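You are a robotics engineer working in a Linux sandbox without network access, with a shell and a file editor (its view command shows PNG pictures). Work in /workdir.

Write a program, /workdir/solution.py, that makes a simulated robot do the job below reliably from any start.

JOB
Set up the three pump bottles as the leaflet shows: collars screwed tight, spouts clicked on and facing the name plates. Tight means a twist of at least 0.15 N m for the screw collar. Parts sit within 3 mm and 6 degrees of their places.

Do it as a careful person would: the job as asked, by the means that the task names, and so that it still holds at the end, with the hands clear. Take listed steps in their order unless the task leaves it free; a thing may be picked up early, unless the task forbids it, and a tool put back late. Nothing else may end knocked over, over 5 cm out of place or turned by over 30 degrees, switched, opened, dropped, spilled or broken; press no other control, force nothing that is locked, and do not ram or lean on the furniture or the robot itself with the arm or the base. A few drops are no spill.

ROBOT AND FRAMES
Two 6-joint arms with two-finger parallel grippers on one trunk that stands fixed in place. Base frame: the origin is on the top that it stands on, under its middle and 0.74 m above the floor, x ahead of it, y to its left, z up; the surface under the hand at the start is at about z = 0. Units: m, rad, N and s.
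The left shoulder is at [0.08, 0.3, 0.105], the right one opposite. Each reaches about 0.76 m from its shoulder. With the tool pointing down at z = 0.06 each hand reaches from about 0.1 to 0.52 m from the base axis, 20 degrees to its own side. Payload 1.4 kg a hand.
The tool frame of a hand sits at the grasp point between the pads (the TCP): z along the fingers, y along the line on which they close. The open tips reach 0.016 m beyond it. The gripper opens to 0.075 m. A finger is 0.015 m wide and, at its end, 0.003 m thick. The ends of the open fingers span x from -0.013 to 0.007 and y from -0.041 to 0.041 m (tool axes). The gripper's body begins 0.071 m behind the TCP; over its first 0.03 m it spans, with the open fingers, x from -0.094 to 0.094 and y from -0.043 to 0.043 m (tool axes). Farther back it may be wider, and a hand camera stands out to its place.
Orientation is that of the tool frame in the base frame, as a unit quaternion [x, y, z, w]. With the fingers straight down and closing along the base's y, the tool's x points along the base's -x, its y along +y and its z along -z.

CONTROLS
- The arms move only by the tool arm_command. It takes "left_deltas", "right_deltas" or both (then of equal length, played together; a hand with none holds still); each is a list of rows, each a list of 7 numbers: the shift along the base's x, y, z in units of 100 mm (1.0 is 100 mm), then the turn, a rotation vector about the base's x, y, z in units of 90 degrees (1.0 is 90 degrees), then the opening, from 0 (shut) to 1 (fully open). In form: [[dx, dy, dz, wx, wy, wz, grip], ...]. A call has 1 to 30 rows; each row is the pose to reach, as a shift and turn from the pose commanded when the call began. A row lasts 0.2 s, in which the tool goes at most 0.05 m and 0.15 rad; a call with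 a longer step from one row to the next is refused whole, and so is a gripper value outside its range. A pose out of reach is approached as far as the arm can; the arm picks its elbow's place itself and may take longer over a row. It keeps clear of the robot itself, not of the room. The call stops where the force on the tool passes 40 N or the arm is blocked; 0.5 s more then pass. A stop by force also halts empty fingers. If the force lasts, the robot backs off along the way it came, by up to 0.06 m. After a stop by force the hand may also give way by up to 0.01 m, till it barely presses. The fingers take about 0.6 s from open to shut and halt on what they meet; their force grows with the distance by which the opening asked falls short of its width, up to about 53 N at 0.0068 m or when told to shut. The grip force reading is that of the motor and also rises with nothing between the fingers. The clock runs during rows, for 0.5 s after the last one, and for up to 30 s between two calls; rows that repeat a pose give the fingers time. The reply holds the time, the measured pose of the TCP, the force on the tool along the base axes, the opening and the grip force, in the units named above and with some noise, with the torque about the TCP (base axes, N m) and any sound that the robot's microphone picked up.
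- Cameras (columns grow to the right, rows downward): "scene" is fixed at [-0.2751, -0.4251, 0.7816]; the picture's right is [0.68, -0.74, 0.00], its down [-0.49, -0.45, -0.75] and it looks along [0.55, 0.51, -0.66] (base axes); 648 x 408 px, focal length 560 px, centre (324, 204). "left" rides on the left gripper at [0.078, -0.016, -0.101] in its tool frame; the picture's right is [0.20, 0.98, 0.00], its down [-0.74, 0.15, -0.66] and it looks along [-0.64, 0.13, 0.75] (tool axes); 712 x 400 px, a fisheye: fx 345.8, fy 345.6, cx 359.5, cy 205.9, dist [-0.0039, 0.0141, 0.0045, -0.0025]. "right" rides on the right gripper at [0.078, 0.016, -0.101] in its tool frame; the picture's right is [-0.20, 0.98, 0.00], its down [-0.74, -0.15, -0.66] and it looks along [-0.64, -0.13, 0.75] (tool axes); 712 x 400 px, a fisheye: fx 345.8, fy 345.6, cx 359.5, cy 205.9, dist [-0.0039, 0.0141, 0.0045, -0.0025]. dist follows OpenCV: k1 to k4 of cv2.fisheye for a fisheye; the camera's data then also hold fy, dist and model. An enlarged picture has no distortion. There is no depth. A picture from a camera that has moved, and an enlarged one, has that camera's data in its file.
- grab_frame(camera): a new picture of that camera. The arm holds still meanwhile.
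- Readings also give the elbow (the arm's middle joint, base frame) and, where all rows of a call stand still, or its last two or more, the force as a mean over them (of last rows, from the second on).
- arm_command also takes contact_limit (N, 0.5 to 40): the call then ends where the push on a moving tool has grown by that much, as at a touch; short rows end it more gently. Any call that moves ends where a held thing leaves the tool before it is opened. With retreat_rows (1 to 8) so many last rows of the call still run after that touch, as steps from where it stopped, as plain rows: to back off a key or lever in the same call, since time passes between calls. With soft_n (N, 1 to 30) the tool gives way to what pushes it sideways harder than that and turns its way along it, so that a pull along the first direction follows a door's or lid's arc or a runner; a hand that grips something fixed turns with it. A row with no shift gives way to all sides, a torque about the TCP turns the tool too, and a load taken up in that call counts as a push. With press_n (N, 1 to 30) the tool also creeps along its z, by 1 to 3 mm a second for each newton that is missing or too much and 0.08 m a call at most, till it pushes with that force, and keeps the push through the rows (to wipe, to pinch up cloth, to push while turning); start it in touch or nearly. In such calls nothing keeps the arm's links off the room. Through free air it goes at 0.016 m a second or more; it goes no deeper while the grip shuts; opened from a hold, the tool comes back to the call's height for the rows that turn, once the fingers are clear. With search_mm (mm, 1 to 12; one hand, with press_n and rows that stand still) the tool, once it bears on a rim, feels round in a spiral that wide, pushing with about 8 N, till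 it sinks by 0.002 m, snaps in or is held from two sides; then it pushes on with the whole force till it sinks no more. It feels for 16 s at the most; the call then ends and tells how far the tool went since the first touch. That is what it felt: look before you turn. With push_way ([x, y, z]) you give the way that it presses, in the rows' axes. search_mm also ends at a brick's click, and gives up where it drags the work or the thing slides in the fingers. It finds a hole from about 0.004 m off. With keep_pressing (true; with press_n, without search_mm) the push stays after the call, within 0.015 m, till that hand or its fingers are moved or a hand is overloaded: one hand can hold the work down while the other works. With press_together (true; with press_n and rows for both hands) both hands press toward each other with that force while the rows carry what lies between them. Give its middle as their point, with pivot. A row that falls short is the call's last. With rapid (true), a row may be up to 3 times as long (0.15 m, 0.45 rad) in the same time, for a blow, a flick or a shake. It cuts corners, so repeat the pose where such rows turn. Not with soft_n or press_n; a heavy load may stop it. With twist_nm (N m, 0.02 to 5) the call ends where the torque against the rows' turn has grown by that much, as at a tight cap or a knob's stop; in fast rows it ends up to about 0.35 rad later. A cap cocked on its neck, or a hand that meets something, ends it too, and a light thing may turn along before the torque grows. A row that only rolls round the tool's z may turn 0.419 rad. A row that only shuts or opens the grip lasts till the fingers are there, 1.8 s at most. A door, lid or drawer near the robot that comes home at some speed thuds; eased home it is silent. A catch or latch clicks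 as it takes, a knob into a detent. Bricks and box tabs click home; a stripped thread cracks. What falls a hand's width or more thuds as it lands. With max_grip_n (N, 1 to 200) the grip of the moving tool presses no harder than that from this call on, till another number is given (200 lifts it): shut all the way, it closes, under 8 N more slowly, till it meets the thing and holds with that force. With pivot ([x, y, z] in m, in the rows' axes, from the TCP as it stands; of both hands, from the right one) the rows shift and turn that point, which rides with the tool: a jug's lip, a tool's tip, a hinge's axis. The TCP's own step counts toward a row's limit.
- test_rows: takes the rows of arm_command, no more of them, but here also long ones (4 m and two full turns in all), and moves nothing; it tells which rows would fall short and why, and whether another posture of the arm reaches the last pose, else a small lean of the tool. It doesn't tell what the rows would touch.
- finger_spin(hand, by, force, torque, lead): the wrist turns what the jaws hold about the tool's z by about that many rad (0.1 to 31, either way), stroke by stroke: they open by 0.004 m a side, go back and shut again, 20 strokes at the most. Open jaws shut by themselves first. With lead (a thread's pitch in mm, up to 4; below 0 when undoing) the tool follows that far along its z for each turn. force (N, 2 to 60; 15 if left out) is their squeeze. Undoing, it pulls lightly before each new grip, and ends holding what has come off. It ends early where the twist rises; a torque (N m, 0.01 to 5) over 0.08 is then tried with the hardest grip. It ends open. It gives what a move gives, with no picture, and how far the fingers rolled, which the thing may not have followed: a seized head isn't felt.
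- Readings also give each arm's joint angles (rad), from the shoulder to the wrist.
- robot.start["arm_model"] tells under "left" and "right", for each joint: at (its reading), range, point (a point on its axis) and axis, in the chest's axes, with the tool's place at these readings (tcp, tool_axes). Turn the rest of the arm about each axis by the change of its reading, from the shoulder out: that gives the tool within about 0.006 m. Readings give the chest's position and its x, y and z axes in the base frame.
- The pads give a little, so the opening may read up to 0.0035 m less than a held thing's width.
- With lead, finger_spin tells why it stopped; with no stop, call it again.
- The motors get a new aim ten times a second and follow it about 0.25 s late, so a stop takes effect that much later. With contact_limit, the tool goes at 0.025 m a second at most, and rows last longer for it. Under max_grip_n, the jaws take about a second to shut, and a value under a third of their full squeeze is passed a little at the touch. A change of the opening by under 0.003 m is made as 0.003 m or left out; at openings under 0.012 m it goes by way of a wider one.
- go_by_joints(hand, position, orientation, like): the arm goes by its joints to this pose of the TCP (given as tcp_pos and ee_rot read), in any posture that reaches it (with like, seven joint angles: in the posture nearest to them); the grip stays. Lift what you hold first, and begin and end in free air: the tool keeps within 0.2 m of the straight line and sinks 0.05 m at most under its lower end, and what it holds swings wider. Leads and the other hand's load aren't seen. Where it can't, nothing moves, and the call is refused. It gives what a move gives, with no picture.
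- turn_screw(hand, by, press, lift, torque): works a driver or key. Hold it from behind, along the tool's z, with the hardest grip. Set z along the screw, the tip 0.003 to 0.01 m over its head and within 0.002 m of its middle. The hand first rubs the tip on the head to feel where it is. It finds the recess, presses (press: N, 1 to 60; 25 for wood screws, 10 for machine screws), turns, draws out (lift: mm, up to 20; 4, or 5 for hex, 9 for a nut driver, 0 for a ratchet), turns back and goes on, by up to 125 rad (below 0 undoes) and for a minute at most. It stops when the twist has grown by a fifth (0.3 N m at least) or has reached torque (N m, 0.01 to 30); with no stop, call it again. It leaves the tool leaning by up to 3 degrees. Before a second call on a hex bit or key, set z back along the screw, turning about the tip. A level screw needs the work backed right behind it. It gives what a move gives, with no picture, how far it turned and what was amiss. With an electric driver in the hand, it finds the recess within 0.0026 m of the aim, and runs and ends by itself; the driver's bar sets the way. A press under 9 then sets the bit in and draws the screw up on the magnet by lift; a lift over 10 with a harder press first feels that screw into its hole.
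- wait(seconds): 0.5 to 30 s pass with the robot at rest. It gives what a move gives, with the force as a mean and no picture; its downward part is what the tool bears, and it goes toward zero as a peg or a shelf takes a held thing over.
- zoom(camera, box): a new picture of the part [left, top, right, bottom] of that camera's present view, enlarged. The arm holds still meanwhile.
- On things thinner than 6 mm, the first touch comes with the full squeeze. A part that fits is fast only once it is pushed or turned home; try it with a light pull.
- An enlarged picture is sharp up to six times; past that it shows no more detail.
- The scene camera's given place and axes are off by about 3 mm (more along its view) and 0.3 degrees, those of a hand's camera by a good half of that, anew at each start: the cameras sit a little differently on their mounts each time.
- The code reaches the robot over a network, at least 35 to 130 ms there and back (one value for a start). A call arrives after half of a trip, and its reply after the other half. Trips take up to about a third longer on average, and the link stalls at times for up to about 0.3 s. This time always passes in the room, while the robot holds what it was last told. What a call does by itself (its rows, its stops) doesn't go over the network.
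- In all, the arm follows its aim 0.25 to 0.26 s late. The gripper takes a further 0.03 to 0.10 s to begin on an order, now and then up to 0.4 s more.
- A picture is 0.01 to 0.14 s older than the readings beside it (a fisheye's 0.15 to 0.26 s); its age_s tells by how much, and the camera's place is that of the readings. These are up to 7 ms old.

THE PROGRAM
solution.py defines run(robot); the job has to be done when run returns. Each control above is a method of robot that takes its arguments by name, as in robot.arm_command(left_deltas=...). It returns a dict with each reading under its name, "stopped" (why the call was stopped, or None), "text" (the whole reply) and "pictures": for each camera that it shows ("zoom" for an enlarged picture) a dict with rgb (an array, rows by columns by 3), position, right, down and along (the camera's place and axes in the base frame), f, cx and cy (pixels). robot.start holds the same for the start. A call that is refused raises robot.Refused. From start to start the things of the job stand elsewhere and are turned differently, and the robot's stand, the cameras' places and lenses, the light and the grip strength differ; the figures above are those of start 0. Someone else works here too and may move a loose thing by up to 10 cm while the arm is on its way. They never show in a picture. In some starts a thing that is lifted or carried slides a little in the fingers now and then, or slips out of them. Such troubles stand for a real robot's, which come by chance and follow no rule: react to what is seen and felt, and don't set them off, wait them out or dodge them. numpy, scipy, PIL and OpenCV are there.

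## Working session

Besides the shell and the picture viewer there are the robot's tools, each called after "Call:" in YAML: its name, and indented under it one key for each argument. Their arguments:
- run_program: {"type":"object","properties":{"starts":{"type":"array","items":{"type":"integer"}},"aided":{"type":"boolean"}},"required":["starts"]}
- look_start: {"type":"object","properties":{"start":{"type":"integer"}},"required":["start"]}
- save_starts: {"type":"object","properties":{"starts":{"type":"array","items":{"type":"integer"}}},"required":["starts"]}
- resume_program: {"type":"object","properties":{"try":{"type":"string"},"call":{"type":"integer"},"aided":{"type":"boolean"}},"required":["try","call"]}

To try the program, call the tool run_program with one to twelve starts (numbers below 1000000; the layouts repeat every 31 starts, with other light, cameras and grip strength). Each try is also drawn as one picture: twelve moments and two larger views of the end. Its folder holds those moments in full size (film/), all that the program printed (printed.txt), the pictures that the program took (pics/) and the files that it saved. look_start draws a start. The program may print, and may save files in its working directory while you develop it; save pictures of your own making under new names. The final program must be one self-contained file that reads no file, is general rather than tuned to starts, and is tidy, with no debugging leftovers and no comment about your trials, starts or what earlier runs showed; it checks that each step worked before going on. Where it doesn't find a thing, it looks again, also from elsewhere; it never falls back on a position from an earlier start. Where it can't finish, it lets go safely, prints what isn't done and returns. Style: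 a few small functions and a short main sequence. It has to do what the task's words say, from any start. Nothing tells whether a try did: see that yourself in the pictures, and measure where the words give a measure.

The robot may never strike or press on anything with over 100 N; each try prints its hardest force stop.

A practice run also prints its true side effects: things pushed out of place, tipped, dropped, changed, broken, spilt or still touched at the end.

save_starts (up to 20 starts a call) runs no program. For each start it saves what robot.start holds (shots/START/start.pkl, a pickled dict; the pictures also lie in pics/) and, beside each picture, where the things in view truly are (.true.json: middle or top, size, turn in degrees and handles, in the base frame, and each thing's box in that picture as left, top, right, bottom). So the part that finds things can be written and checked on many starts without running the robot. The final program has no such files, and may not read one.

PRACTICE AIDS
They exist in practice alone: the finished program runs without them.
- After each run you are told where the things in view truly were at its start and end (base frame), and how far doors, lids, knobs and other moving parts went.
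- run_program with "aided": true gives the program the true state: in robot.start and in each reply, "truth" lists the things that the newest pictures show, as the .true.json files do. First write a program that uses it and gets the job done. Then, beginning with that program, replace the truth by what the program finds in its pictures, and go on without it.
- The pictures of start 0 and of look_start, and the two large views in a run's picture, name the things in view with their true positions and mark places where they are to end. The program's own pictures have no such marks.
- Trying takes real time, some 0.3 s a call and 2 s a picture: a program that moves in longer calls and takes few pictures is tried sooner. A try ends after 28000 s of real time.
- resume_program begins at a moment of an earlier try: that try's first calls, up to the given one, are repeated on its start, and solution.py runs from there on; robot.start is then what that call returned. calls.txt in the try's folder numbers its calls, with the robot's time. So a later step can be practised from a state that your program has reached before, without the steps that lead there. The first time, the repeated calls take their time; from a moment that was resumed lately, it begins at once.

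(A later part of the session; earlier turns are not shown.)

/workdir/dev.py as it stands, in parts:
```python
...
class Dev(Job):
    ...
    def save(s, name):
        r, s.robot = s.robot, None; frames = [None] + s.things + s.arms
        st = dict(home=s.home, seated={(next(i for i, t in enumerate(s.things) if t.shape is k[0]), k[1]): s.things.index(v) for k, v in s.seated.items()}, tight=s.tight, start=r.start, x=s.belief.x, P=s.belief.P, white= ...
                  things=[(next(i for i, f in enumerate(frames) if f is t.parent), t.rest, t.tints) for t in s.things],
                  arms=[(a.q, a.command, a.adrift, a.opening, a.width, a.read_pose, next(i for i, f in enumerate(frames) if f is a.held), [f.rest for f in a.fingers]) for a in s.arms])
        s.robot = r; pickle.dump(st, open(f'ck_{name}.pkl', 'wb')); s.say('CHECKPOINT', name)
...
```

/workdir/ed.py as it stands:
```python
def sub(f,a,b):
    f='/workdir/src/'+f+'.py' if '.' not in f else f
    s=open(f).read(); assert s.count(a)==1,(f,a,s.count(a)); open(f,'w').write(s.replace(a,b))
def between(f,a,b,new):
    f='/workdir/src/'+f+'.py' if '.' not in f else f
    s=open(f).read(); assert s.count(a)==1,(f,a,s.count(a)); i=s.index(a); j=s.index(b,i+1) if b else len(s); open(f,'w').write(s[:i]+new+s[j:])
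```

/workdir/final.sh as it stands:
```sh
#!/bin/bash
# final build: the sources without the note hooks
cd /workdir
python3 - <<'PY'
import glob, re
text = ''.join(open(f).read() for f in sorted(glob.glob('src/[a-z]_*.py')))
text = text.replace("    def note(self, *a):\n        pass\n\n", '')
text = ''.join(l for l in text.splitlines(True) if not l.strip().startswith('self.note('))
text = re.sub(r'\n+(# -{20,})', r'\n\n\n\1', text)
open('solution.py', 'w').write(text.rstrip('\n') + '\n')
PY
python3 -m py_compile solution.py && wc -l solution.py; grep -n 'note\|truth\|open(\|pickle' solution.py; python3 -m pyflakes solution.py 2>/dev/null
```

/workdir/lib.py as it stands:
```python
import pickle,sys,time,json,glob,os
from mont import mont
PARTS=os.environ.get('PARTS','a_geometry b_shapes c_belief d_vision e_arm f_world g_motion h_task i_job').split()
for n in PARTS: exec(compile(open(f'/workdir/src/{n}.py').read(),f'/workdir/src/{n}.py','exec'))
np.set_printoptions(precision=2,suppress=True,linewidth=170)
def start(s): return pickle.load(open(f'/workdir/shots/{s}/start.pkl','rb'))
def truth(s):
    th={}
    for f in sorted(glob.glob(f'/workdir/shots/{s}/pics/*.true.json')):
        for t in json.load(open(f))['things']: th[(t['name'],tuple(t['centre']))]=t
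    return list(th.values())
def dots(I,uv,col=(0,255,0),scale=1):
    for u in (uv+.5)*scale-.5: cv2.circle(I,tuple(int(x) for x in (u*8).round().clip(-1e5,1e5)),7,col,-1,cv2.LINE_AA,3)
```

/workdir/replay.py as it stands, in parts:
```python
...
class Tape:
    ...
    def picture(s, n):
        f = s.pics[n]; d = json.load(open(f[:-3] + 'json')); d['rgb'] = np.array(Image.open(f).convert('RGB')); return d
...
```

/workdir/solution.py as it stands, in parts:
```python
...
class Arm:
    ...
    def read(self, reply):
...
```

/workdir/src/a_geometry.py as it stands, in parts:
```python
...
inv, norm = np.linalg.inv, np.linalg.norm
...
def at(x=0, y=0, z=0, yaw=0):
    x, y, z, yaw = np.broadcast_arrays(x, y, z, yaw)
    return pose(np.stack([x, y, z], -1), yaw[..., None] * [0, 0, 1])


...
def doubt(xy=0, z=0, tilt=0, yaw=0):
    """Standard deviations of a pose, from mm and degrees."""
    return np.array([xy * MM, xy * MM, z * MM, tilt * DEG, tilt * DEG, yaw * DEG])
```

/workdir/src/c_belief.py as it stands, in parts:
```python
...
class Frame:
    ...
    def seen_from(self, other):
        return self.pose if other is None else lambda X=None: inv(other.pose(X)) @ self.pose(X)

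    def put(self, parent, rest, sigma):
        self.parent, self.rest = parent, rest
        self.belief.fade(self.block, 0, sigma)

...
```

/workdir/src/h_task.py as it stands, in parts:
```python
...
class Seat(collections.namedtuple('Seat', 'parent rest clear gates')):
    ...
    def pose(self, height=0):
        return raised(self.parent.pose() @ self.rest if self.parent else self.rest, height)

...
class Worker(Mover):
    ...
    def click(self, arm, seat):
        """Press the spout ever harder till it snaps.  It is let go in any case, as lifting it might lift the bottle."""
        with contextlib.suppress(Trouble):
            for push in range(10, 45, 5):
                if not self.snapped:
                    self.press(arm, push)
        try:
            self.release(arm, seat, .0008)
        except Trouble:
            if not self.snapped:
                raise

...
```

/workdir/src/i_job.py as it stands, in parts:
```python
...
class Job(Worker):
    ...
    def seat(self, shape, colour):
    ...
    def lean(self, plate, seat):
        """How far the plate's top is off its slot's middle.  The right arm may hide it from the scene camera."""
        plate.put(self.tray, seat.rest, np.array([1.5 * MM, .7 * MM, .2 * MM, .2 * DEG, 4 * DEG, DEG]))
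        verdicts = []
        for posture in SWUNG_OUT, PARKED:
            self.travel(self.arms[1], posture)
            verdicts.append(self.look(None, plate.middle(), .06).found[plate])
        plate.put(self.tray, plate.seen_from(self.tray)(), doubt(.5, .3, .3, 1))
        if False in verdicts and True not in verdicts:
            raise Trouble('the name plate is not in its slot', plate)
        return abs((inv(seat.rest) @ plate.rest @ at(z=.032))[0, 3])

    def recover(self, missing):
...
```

```bash
cd /workdir; for r in runs/051_*; do echo == $r; grep 'Trouble\|Giving\|Traceback\|DEAF\|VERIFIED\|FOUND\|Not done\|set up\|ARRIVED\|stopped\|FINAL.*tilt \([3-9]\|[1-9][0-9]\)$' $r/printed.txt | cut -c1-150 | head -20; done; ls runs/051_start124 2>/dev/null | head -3; df -h . | tail -1
```

```text
== runs/051_start127
 387  792.5   VERIFIED True
Trouble: the name plate is not where it was
 680 1338.6   VERIFIED True
The three pump bottles are set up.
== runs/051_start128
 455  928.1   VERIFIED True
 549 1136.5 DEAF
   [556 arm_command] stopped in row 6 (right hand): the force on the tool passed its limit at 43 N (the readings are from after the stop); the command
Trouble: the name plate leans
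The three pump bottles are set up.
== runs/051_start131
Trouble: the collar is not where it was
 414  851.2   VERIFIED False
 674 1397.0   ARRIVED OFF 18 right
The three pump bottles are set up.
== runs/051_start133
 480  959.1 DEAF
   [487 arm_command] stopped in row 6 (right hand): the force on the tool passed its limit at 60 N (the readings are from after the stop); the command
Trouble: too near to the robot itself
Trouble: the name plate leans
Trouble: too near to the robot itself
The three pump bottles are set up.
== runs/051_start134
The three pump bottles are set up.
== runs/051_start136
 523 1079.4   ARRIVED OFF 20 right
 557 1147.3   ARRIVED OFF 21 right
 561 1154.4   VERIFIED True
Trouble: the name plate leans
The three pump bottles are set up.
== runs/051_start137
Trouble: the spout is not where it was
 542 1037.6   VERIFIED False
Trouble: too near to the robot itself
Trouble: too near to the robot itself
 604 1147.5   VERIFIED True
Trouble: too near to the robot itself
The three pump bottles are set up.
== runs/051_start138
Trouble: the name plate leans
The three pump bottles are set up.
== runs/051_start139
Trouble: the name plate leans
Trouble: the name plate does not go in
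The three pump bottles are set up.
== runs/051_start140
Trouble: found no bottle
Trouble: the name plate leans
The three pump bottles are set up.
== runs/051_start143
The three pump bottles are set up.
/dev/vda        252G   15G   67G  18% /
```

```bash
cd /workdir; sed -i 's/range(10, 45, 5)/range(10, 40, 5)/' src/h_task.py; head -75 runs/051_start140/printed.txt | cut -c1-130; echo ....; grep -v ' look ' runs/051_start139/printed.txt | grep -B24 -A6 'does not go in' | sed 's/ est .*//' | cut -c1-140
```

```text
   2    0.0 identify [463. -20.  60.] ['bottle']
   3    0.0 identify [ 320. -111.   60.] ['bottle']
   4    0.0 identify [273. 369.  60.] []
   5    0.0 identify [129. -11.  60.] ['collar']
   6    0.0 identify [199. 101.  60.] ['collar']
   7    0.0 identify [429. 109.  10.] ['collar']
   8    0.0 identify [158. 129.  16.] ['spout']
   9    0.0 identify [494. 153.  16.] []
  10    0.0 identify [252. -31.  16.] ['spout']
  11    0.0 identify [507. -42.  16.] []
  12    0.0 identify [ 519. -282.   16.] []
  15   30.2 STEP survey
  17   look l w [-0.8 -0.1  3.2 -1.5 -0.9  2.4] tr86 fi90 fi99 tr99 ra80 ~ra80 ra80 bo83 bo85 pu89 co78 co89 sp75 na91 na87 na98
  19   look l w [ 0.8 -0.7 -1.4  0.4 -0.5 -0.1] tr81 fi90 fi97 tr97 ra89 bo90 bo91 pu79 pu82 pu79 co79 co85 co40? sp69 na92 na67 n
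  22   look r w [ 1.1  7.8 -1.4 -1.6 -1.4  0.1] tr82 fi98 fi88 tr93 ra95 bo89 bo92 pu69 pu78 pu63 co75 co92 co94 sp48? sp87 na77 n
  24   look r w [-0.9 -0.9  0.3  0.1 -0.2 -0.1] tr84 fi91 fi88 tr94 ra92 pu79 pu67 co91 co93 sp85 na79 na85 na72
  25   look s w  tr95 ra84 ~ra85 ra84 bo100 bo97 pu70 pu67 pu67 co72 co72 sp74 sp79 na83
  26   56.2 identify [271. 366.  60.] []
  27   56.2 identify [129. -13.  60.] []
  28   56.2 identify [198.  98.  60.] []
  29   56.2 identify [335. 205.  16.] []
  30   56.2 identify [232. 144.  16.] []
  31   56.2 identify [ 197. -231.   16.] []
  32   56.2 identify [418. -59.  16.] []
  35   look l w [-1.  -0.1  0.3  0.1 -0.  -0. ] tr87 fi89 fi99 tr99 ra84 ~ra86 ra84 bo68 bo98 pu79 pu88 co81 co95 co99 sp80 na85 n
  36   83.7 identify [ 201. -212.   60.] []
  37   83.7 identify [ 509. -112.   60.] []
  38   83.7 identify [ 195. -182.   60.] []
  39   83.7 identify [509. -82.  60.] []
  40   83.7 identify [446. -77.  60.] []
  41   83.7 identify [498. 155.  16.] ['spout']
  44   look r w [ 0.6 -1.1 -1.4  0.1 -0.1  0.4] tr85 fi88 fi89 tr100 ra93 bo88 pu80 pu57 co89 co92 co88 sp64 sp80 na94 na80 na74
  46   look r w [0.1 0.2 1.  0.1 0.2 0. ] tr85 fi99 fi85 tr98 ra92 bo97 bo99 pu77 pu73 pu76 co90 co83 sp64 sp86 na87 na92 na94
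  47  122.3 identify [ 495. -138.   60.] []
  48  122.3 identify [287. 336.  60.] []
  49  122.3 identify [ 419. -126.   60.] []
  51   look r w [ 0.4  0.3 -0.7  0.   0.1 -0.1] tr82 fi95 fi89 tr99 ra95 pu82 pu51 pu61 co89 sp65 na87 na74 na89
  52  134.0 identify [273. 355.  60.] []
  53  134.0 identify [275. 303.  60.] []
  56   look l w [-0.7 -0.1 -0.1  0.2  0.5 -0. ] tr91? fi90 fi99 ra96 pu88 pu92 pu84 na100 na96
  57  150.4 identify [276. 373.  60.] []
  59   look l w [ 0.7  0.8  1.3 -0.1  0.  -0.2] tr90 fi87 fi96 tr99 ra96 bo93 bo99 pu93 pu89 co84 sp77 na92 na96
  60  160.7 identify [532. -95.  60.] []
  62   look l w [ 0.3  0.  -0.1  0.1  0.1  0.1] tr82 fi89 fi96 tr94 ra80 ~ra78 ra80 bo92 bo92 pu74 pu82 pu81 co82 sp75 na93 na85 n
  63  169.0 identify [ 514. -109.   60.] []
  64  169.0 identify [489.  30.  60.] []
  66   look l w [ 0.7 -0.6 -0.  -0.1 -0.1  0.1] tr81? fi88 fi95 ra80 ~ra100 ra100 pu80 pu81 na86
  68   look l w [-0.   0.2  0.4  0.1  0.2  0.1] tr95 fi90 fi92 tr100 bo94 bo88
  69  187.6 identify [ 200. -211.   60.] []
  70  187.6 identify [ 193. -180.   60.] []
  71  187.6 identify [ 130. -346.   60.] []
  72  187.6 identify [446. -73.  60.] []
  74   look l w [-0.4 -1.1 -1.2  0.2  0.  -0.1] tr89? fi90 fi94 ra100 pu83
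  77   look r w [ 0.3  0.8  0.1 -0.   0.   0.2] tr76 fi99 fi88 tr96 ra79 ~ra78 ra79 bo85 bo90 co78 co77 co82 sp62 sp66 sp72 na42! 
  78  214.1 identify [228. 368.  60.] []
  79  214.1 identify [205. 343.  60.] []
  82   look l w [ 0.  0. -0. -0. -0.  0.] fi90 fi99
  84   look l w [ 0.  0.  0. -0. -0.  0.] fi89 fi99
Trouble: found no bottle
  84  236.1   RECOVER ['<module>:75', 'run:1862', 'insist:1780', 'survey:1218']
       ODD blue square bottle [ 200. -208.   52.] foot 0 yaw -135 tilt 0 off 154
  88   look l w [-0.2 -0.1  0.2 -0.1 -0.1  0. ] tr94 fi90 fi98 tr99 ra100 bo87 bo95 co95 co100 co100 sp85 sp91 na95 na100 na96
  90   look l w [-0.1 -0.   0.3  0.   0.   0. ] tr88 fi90 fi99 tr95 ra88 bo97 pu81 pu84 pu84 co94 sp76 na79 na94 na89
  93   look r w [-0.2  0.2  0.4  0.1  0.1  0.1] tr84 fi92 fi88 tr97 ra92 bo83 bo93 pu79 pu88 pu80 co65 co95 sp41? sp62 na87 na83 n
  95   look r w [ 0.1 -0.6 -0.2  0.1  0.1 -0.1] tr85 fi94 fi88 tr99 ra92 bo88 pu78 pu86 pu84 co87 sp76 na85 na70 na98
  96   look s w  tr86 ~tr93 tr86 ra98 bo96 bo96 pu88 co72 co80 sp82
  97  269.8 identify [ 199. -210.   60.] ['bottle']
  97  269.8 CHECKPOINT 97
  97  269.8 STEP install
  97  269.8 PICK bottle [ 320. -112.   -0.] right tilt 20 cpu 140
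  99   look r w [-0.2  1.   0.1 -0.1  0.1  0. ] tr87 fi97 fi88 tr97 bo97 bo93 bo73 co90 sp78
 100   look r z [ 0.1 -0.1 -0.  -0.   0.   0. ] fi97 fi100 tr96 bo93 bo93
 102   look r w [-0.7  0.1  0.4  0.  -0.1 -0. ] tr84 fi94 fi85 tr95 bo90 bo80 ~bo80 bo80 bo76 co88 sp73
 103  286.3   clasp [ 1.2  0.7  1.7 -0.   0.2 -0.3] w 49.7
 105   look r z [ 0.4  0.1 -0.   0.   0.  -0. ] fi98 fi82 tr100 bo92 bo95
....
 695 1354.9   lowered [ 1.5  0.2  1.7 -0.4 -0.6  0.6] lag [-0.3 -1.1  0.9 -1.  -1.2  0.2] F [ 1. -7.  1.] w 44.1
 699 1360.5   SITS name plate [0. 0. 0. 0. 0. 0.] | TRUE [302. -15.  38.] foot 22 yaw -91 tilt 4
 704 1374.6   LEAN 2.1 [-8.  -0.1  0.4 -0.  10.7 -0.6] | TRUE [302. -15.  38.] foot 22 yaw -91 tilt 4
Trouble: the name plate leans
 704 1374.6   RECOVER ['<module>:75', 'run:1862', 'assemble:1654', 'insist:1641']
 704 1374.6 PICK name plate [291. -18.  22.] right tilt 52 cpu 312
 710 1388.5   clasp [-1.   0.1 -0.7  0.2 -1.4 -0.5] w 43.7
 712 1390.8   SLID name plate [ 5.9  0.1  0.9  2.3 -2.  -3.3] | TRUE [302. -15.  82.] foot 65 yaw -91 tilt 4
 721 1403.3   lined [-0.  0.] [ 0.8  0.6  4.3 -1.  -0.1  0.3] | TRUE [301. -15.  54.] foot 38 yaw -87 tilt 12
 731 1417.2   lined [ 0. -0.] [ 0.8  0.3  3.  -0.3  0.7 -0. ] | TRUE [301. -15.  53.] foot 37 yaw -87 tilt 11
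 739 1427.9   lined [0.6 0.3] [ 1.   0.8  3.5 -0.7 -0.6 -0.2] | TRUE [301. -14.  53.] foot 37 yaw -87 tilt 12
 750 1442.7   lined [-1.   0.2] [-1.2  1.2  3.   0.7  0.3 -0.3] | TRUE [299. -14.  53.] foot 37 yaw -88 tilt 11
 756 1450.5   lined [ 0.7 -1. ] [ 1.1 -0.   5.8 -0.5 -0.6 -0.1] | TRUE [301. -15.  56.] foot 39 yaw -87 tilt 11
 764 1461.7   lined [0.2 1.4] [ 0.4  2.3  3.6  0.6 -0.1  0. ] | TRUE [300. -13.  53.] foot 37 yaw -87 tilt 11
 775 1476.2   lined [-1.2 -1. ] [-1.  -0.6  3.4  0.2  0.1 -0.5] | TRUE [299. -16.  53.] foot 37 yaw -88 tilt 11
 784 1488.4   lined [ 1.7 -0.1] [ 1.8  0.6  3.   0.  -0.2 -0.9] | TRUE [302. -15.  53.] foot 36 yaw -88 tilt 11
 792 1499.2   lined [-1.3  1.4] [-0.7  2.1  3.2 -0.9  0.3  1.1] | TRUE [299. -13.  53.] foot 37 yaw -87 tilt 10
 801 1511.5   lined [ 0. -2.] [ 0.6 -1.5  3.4 -1.6  0.  -0.3] | TRUE [301. -17.  53.] foot 36 yaw -87 tilt 11
 810 1524.0   lined [1.4 1.6] [ 1.7  2.6  2.8 -0.2  0.1  1.4] | TRUE [302. -12.  52.] foot 36 yaw -86 tilt 10
 820 1537.8   lined [-2.2 -0.2] [-2.1  0.4  4.8 -0.2  0.2  0.8] | TRUE [298. -15.  54.] foot 38 yaw -87 tilt 10
 829 1550.0   lined [ 1.9 -1.4] [ 2.1 -1.   2.1  0.5 -0.   0.7] | TRUE [302. -16.  52.] foot 36 yaw -89 tilt 10
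 839 1563.8   lined [-0.4  2.4] [ 0.2  2.5  2.8 -0.6  0.1 -0.9] | TRUE [300. -12.  53.] foot 36 yaw -89 tilt 10
 848 1576.2   lined [-1.3 -2.1] [-1.6 -1.5  4.1 -0.4  0.5  0.4] | TRUE [299. -17.  54.] foot 38 yaw -87 tilt 9
 851 1581.3   entered [-1.7 -2.2  0.5 -0.5  0.8  0.4] | TRUE [299. -17.  50.] foot 34 yaw -87 tilt 9
Trouble: the name plate does not go in
 851 1581.3   RECOVER ['run:1690', 'insist:1780', 'install:1583', 'enter:1758']
 862 1597.2   lined [-0.  0.] [-0.2  0.3  3.5 -0.   0.  -0.5] | TRUE [300. -15.  53.] foot 37 yaw -88 tilt 10
 865 1602.3   entered [ 0.7 -0.1 -4.3 -0.9 -0.1 -1.1] | TRUE [301. -15.  45.] foot 29 yaw -89 tilt 10
 875 1616.2   lowered [-1.4  0.1  4.7  1.2 -0.4 -1.4] lag [-0.7  3.6  2.5  2.4 -5.  -2.9] F [-7. -1. 14.] w 43.5
 879 1621.8   SITS name plate [ 0.3 -0.5  0.2 -0.  -0.1  0.5] | TRUE [304. -15.  38.] foot 22 yaw -90 tilt 0
 883 1633.3   LEAN 0.8 [ 0.3 -0.5 -0.  -0.1  0.9  0.2] | TRUE [304. -15.  38.] foot 22 yaw -90 tilt 0
```

```bash
cd /workdir; for s in 137 133; do grep -v ' look \|ODD' runs/051_start$s/printed.txt | grep -B3 -A2 'too near' | sed 's/ est .*//' | cut -c1-170; echo; done
```

```text
 584 1111.6 STEP install
 584 1111.6 PICK spout [ 169. -296.    0.] right tilt 20 cpu 274
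   [588 arm_command] right hand out of reach, approached as far as the arm can: row 2 (row 2: the arm would meet the robot's body; short by 0.006 m and 0.017 rad)
Trouble: too near to the robot itself
 588 1120.1   RECOVER ['install:1583', 'pick:1751', 'approach:1351', 'drive:1016']
 590 1123.6 PICK spout [ 169. -296.    0.] right tilt 20 cpu 277
   [597 arm_command] right hand out of reach, approached as far as the arm can: row 4 (row 4: the arm would meet the robot's body; short by 0.005 m and 0.0 rad)
Trouble: too near to the robot itself
 597 1136.3   RECOVER ['install:1583', 'pick:1751', 'approach:1351', 'drive:1016']
 599 1139.7   VERIFY spout 3 | TRUE [ 221. -481.   11.] foot 0 yaw 79 tilt 0
--
 649 1256.9 STEP install
 649 1256.9 PICK spout [ 170. -295.    0.] right tilt 20 cpu 328
   [653 arm_command] right hand out of reach, approached as far as the arm can: row 2 (row 2: the arm would meet the robot's body; short by 0.004 m and 0.0 rad)
Trouble: too near to the robot itself
 653 1265.5   RECOVER ['install:1583', 'pick:1751', 'approach:1351', 'drive:1016']
 655 1268.9 PICK spout [ 170. -295.    0.] right tilt 20 cpu 330

 795 1528.6 STEP install
 795 1528.6 PICK name plate [264. 223.   8.] left tilt 47 cpu 402
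   [800 arm_command] left hand out of reach, approached as far as the arm can: row 3 (row 3: the arm would meet the robot's body; short by 0.003 m and 0.0 rad)
Trouble: too near to the robot itself
 800 1540.1   RECOVER ['install:1583', 'pick:1751', 'approach:1351', 'drive:1016']
 802 1543.4 PICK name plate [385. 195.   7.] left tilt 47 cpu 404
--
 871 1668.7 STEP install
 871 1668.7 PICK name plate [264. 223.   8.] left tilt 47 cpu 432
   [876 arm_command] left hand out of reach, approached as far as the arm can: row 4 (row 4: the arm would meet the robot's body; short by 0.013 m and 0.0 rad)
Trouble: too near to the robot itself
 876 1680.3   RECOVER ['install:1583', 'pick:1751', 'approach:1351', 'drive:1016']
 878 1683.6 STOPOVER [324.1 209.3   7.2   0.    0.3 -12.7] cost 2.3 3.8 cpu 0
```

```bash
cd /workdir; python3 - <<'EOF'
from ed import *
sub('i_job', '''        plate.put(self.tray, plate.seen_from(self.tray)(), doubt(.5, .3, .3, 1))
''', '''        x, y, _ = (inv(seat.pose()) @ plate.pose() @ at(z=.032))[:3, 3]
        plate.put(self.tray, seat.rest @ pose((0, y, .006), (0, x / .026, 0)) @ at(z=-.006), doubt(.5, .3, .3, 1))
''')
sub('i_job', '''        return abs((inv(seat.rest) @ plate.rest @ at(z=.032))[0, 3])
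''', '''        return abs(x)
''')
EOF
cat > t_id.py <<'EOF'
from replay import *
t = Tape('051_start140', 0)
ims = [Image.fromarray(t.picture(n)['rgb']) for n in (25, 36, 69, 96)]
ims = [i.resize((int(i.width * 340 / i.height), 340)) for i in ims]
out = Image.new('RGB', (900, 680)); out.paste(ims[0], (0, 0)); out.paste(ims[1], (545, 0)); out.paste(ims[3], (0, 340)); out.paste(ims[2], (545, 340)); out.save('/tmp/a.png')
EOF
python3 t_id.py
```

```text
(no output)
```

View /tmp/a.png

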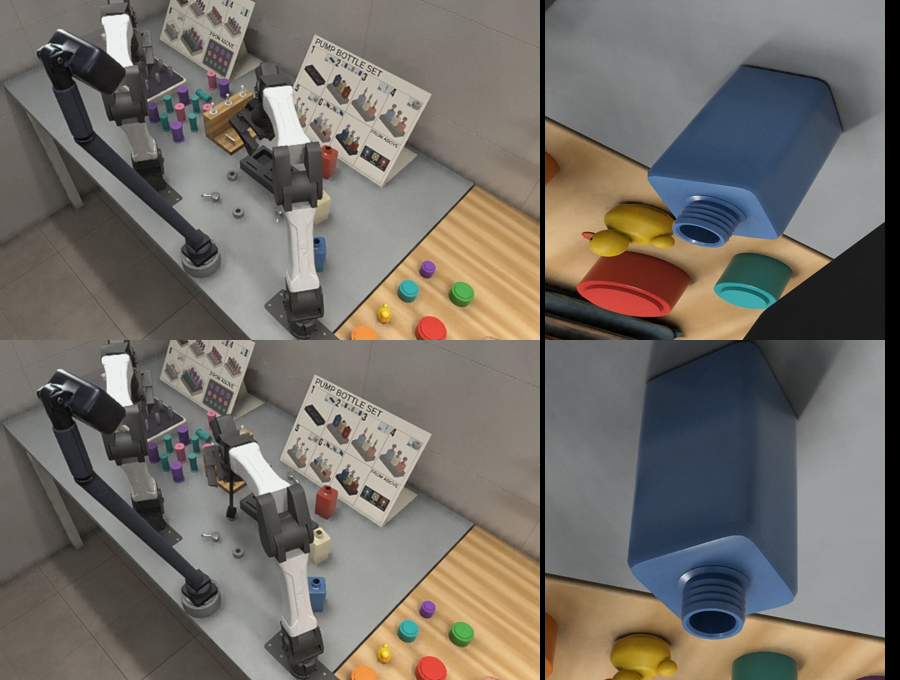

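```bash
cd /workdir && ./final.sh && wc -l solution.py && python3 -c "import ast;ast.parse(open('solution.py').read())" && ls runs | tail -15
```

```text
1694 solution.py
439:        """Take note of what may hide things."""
```

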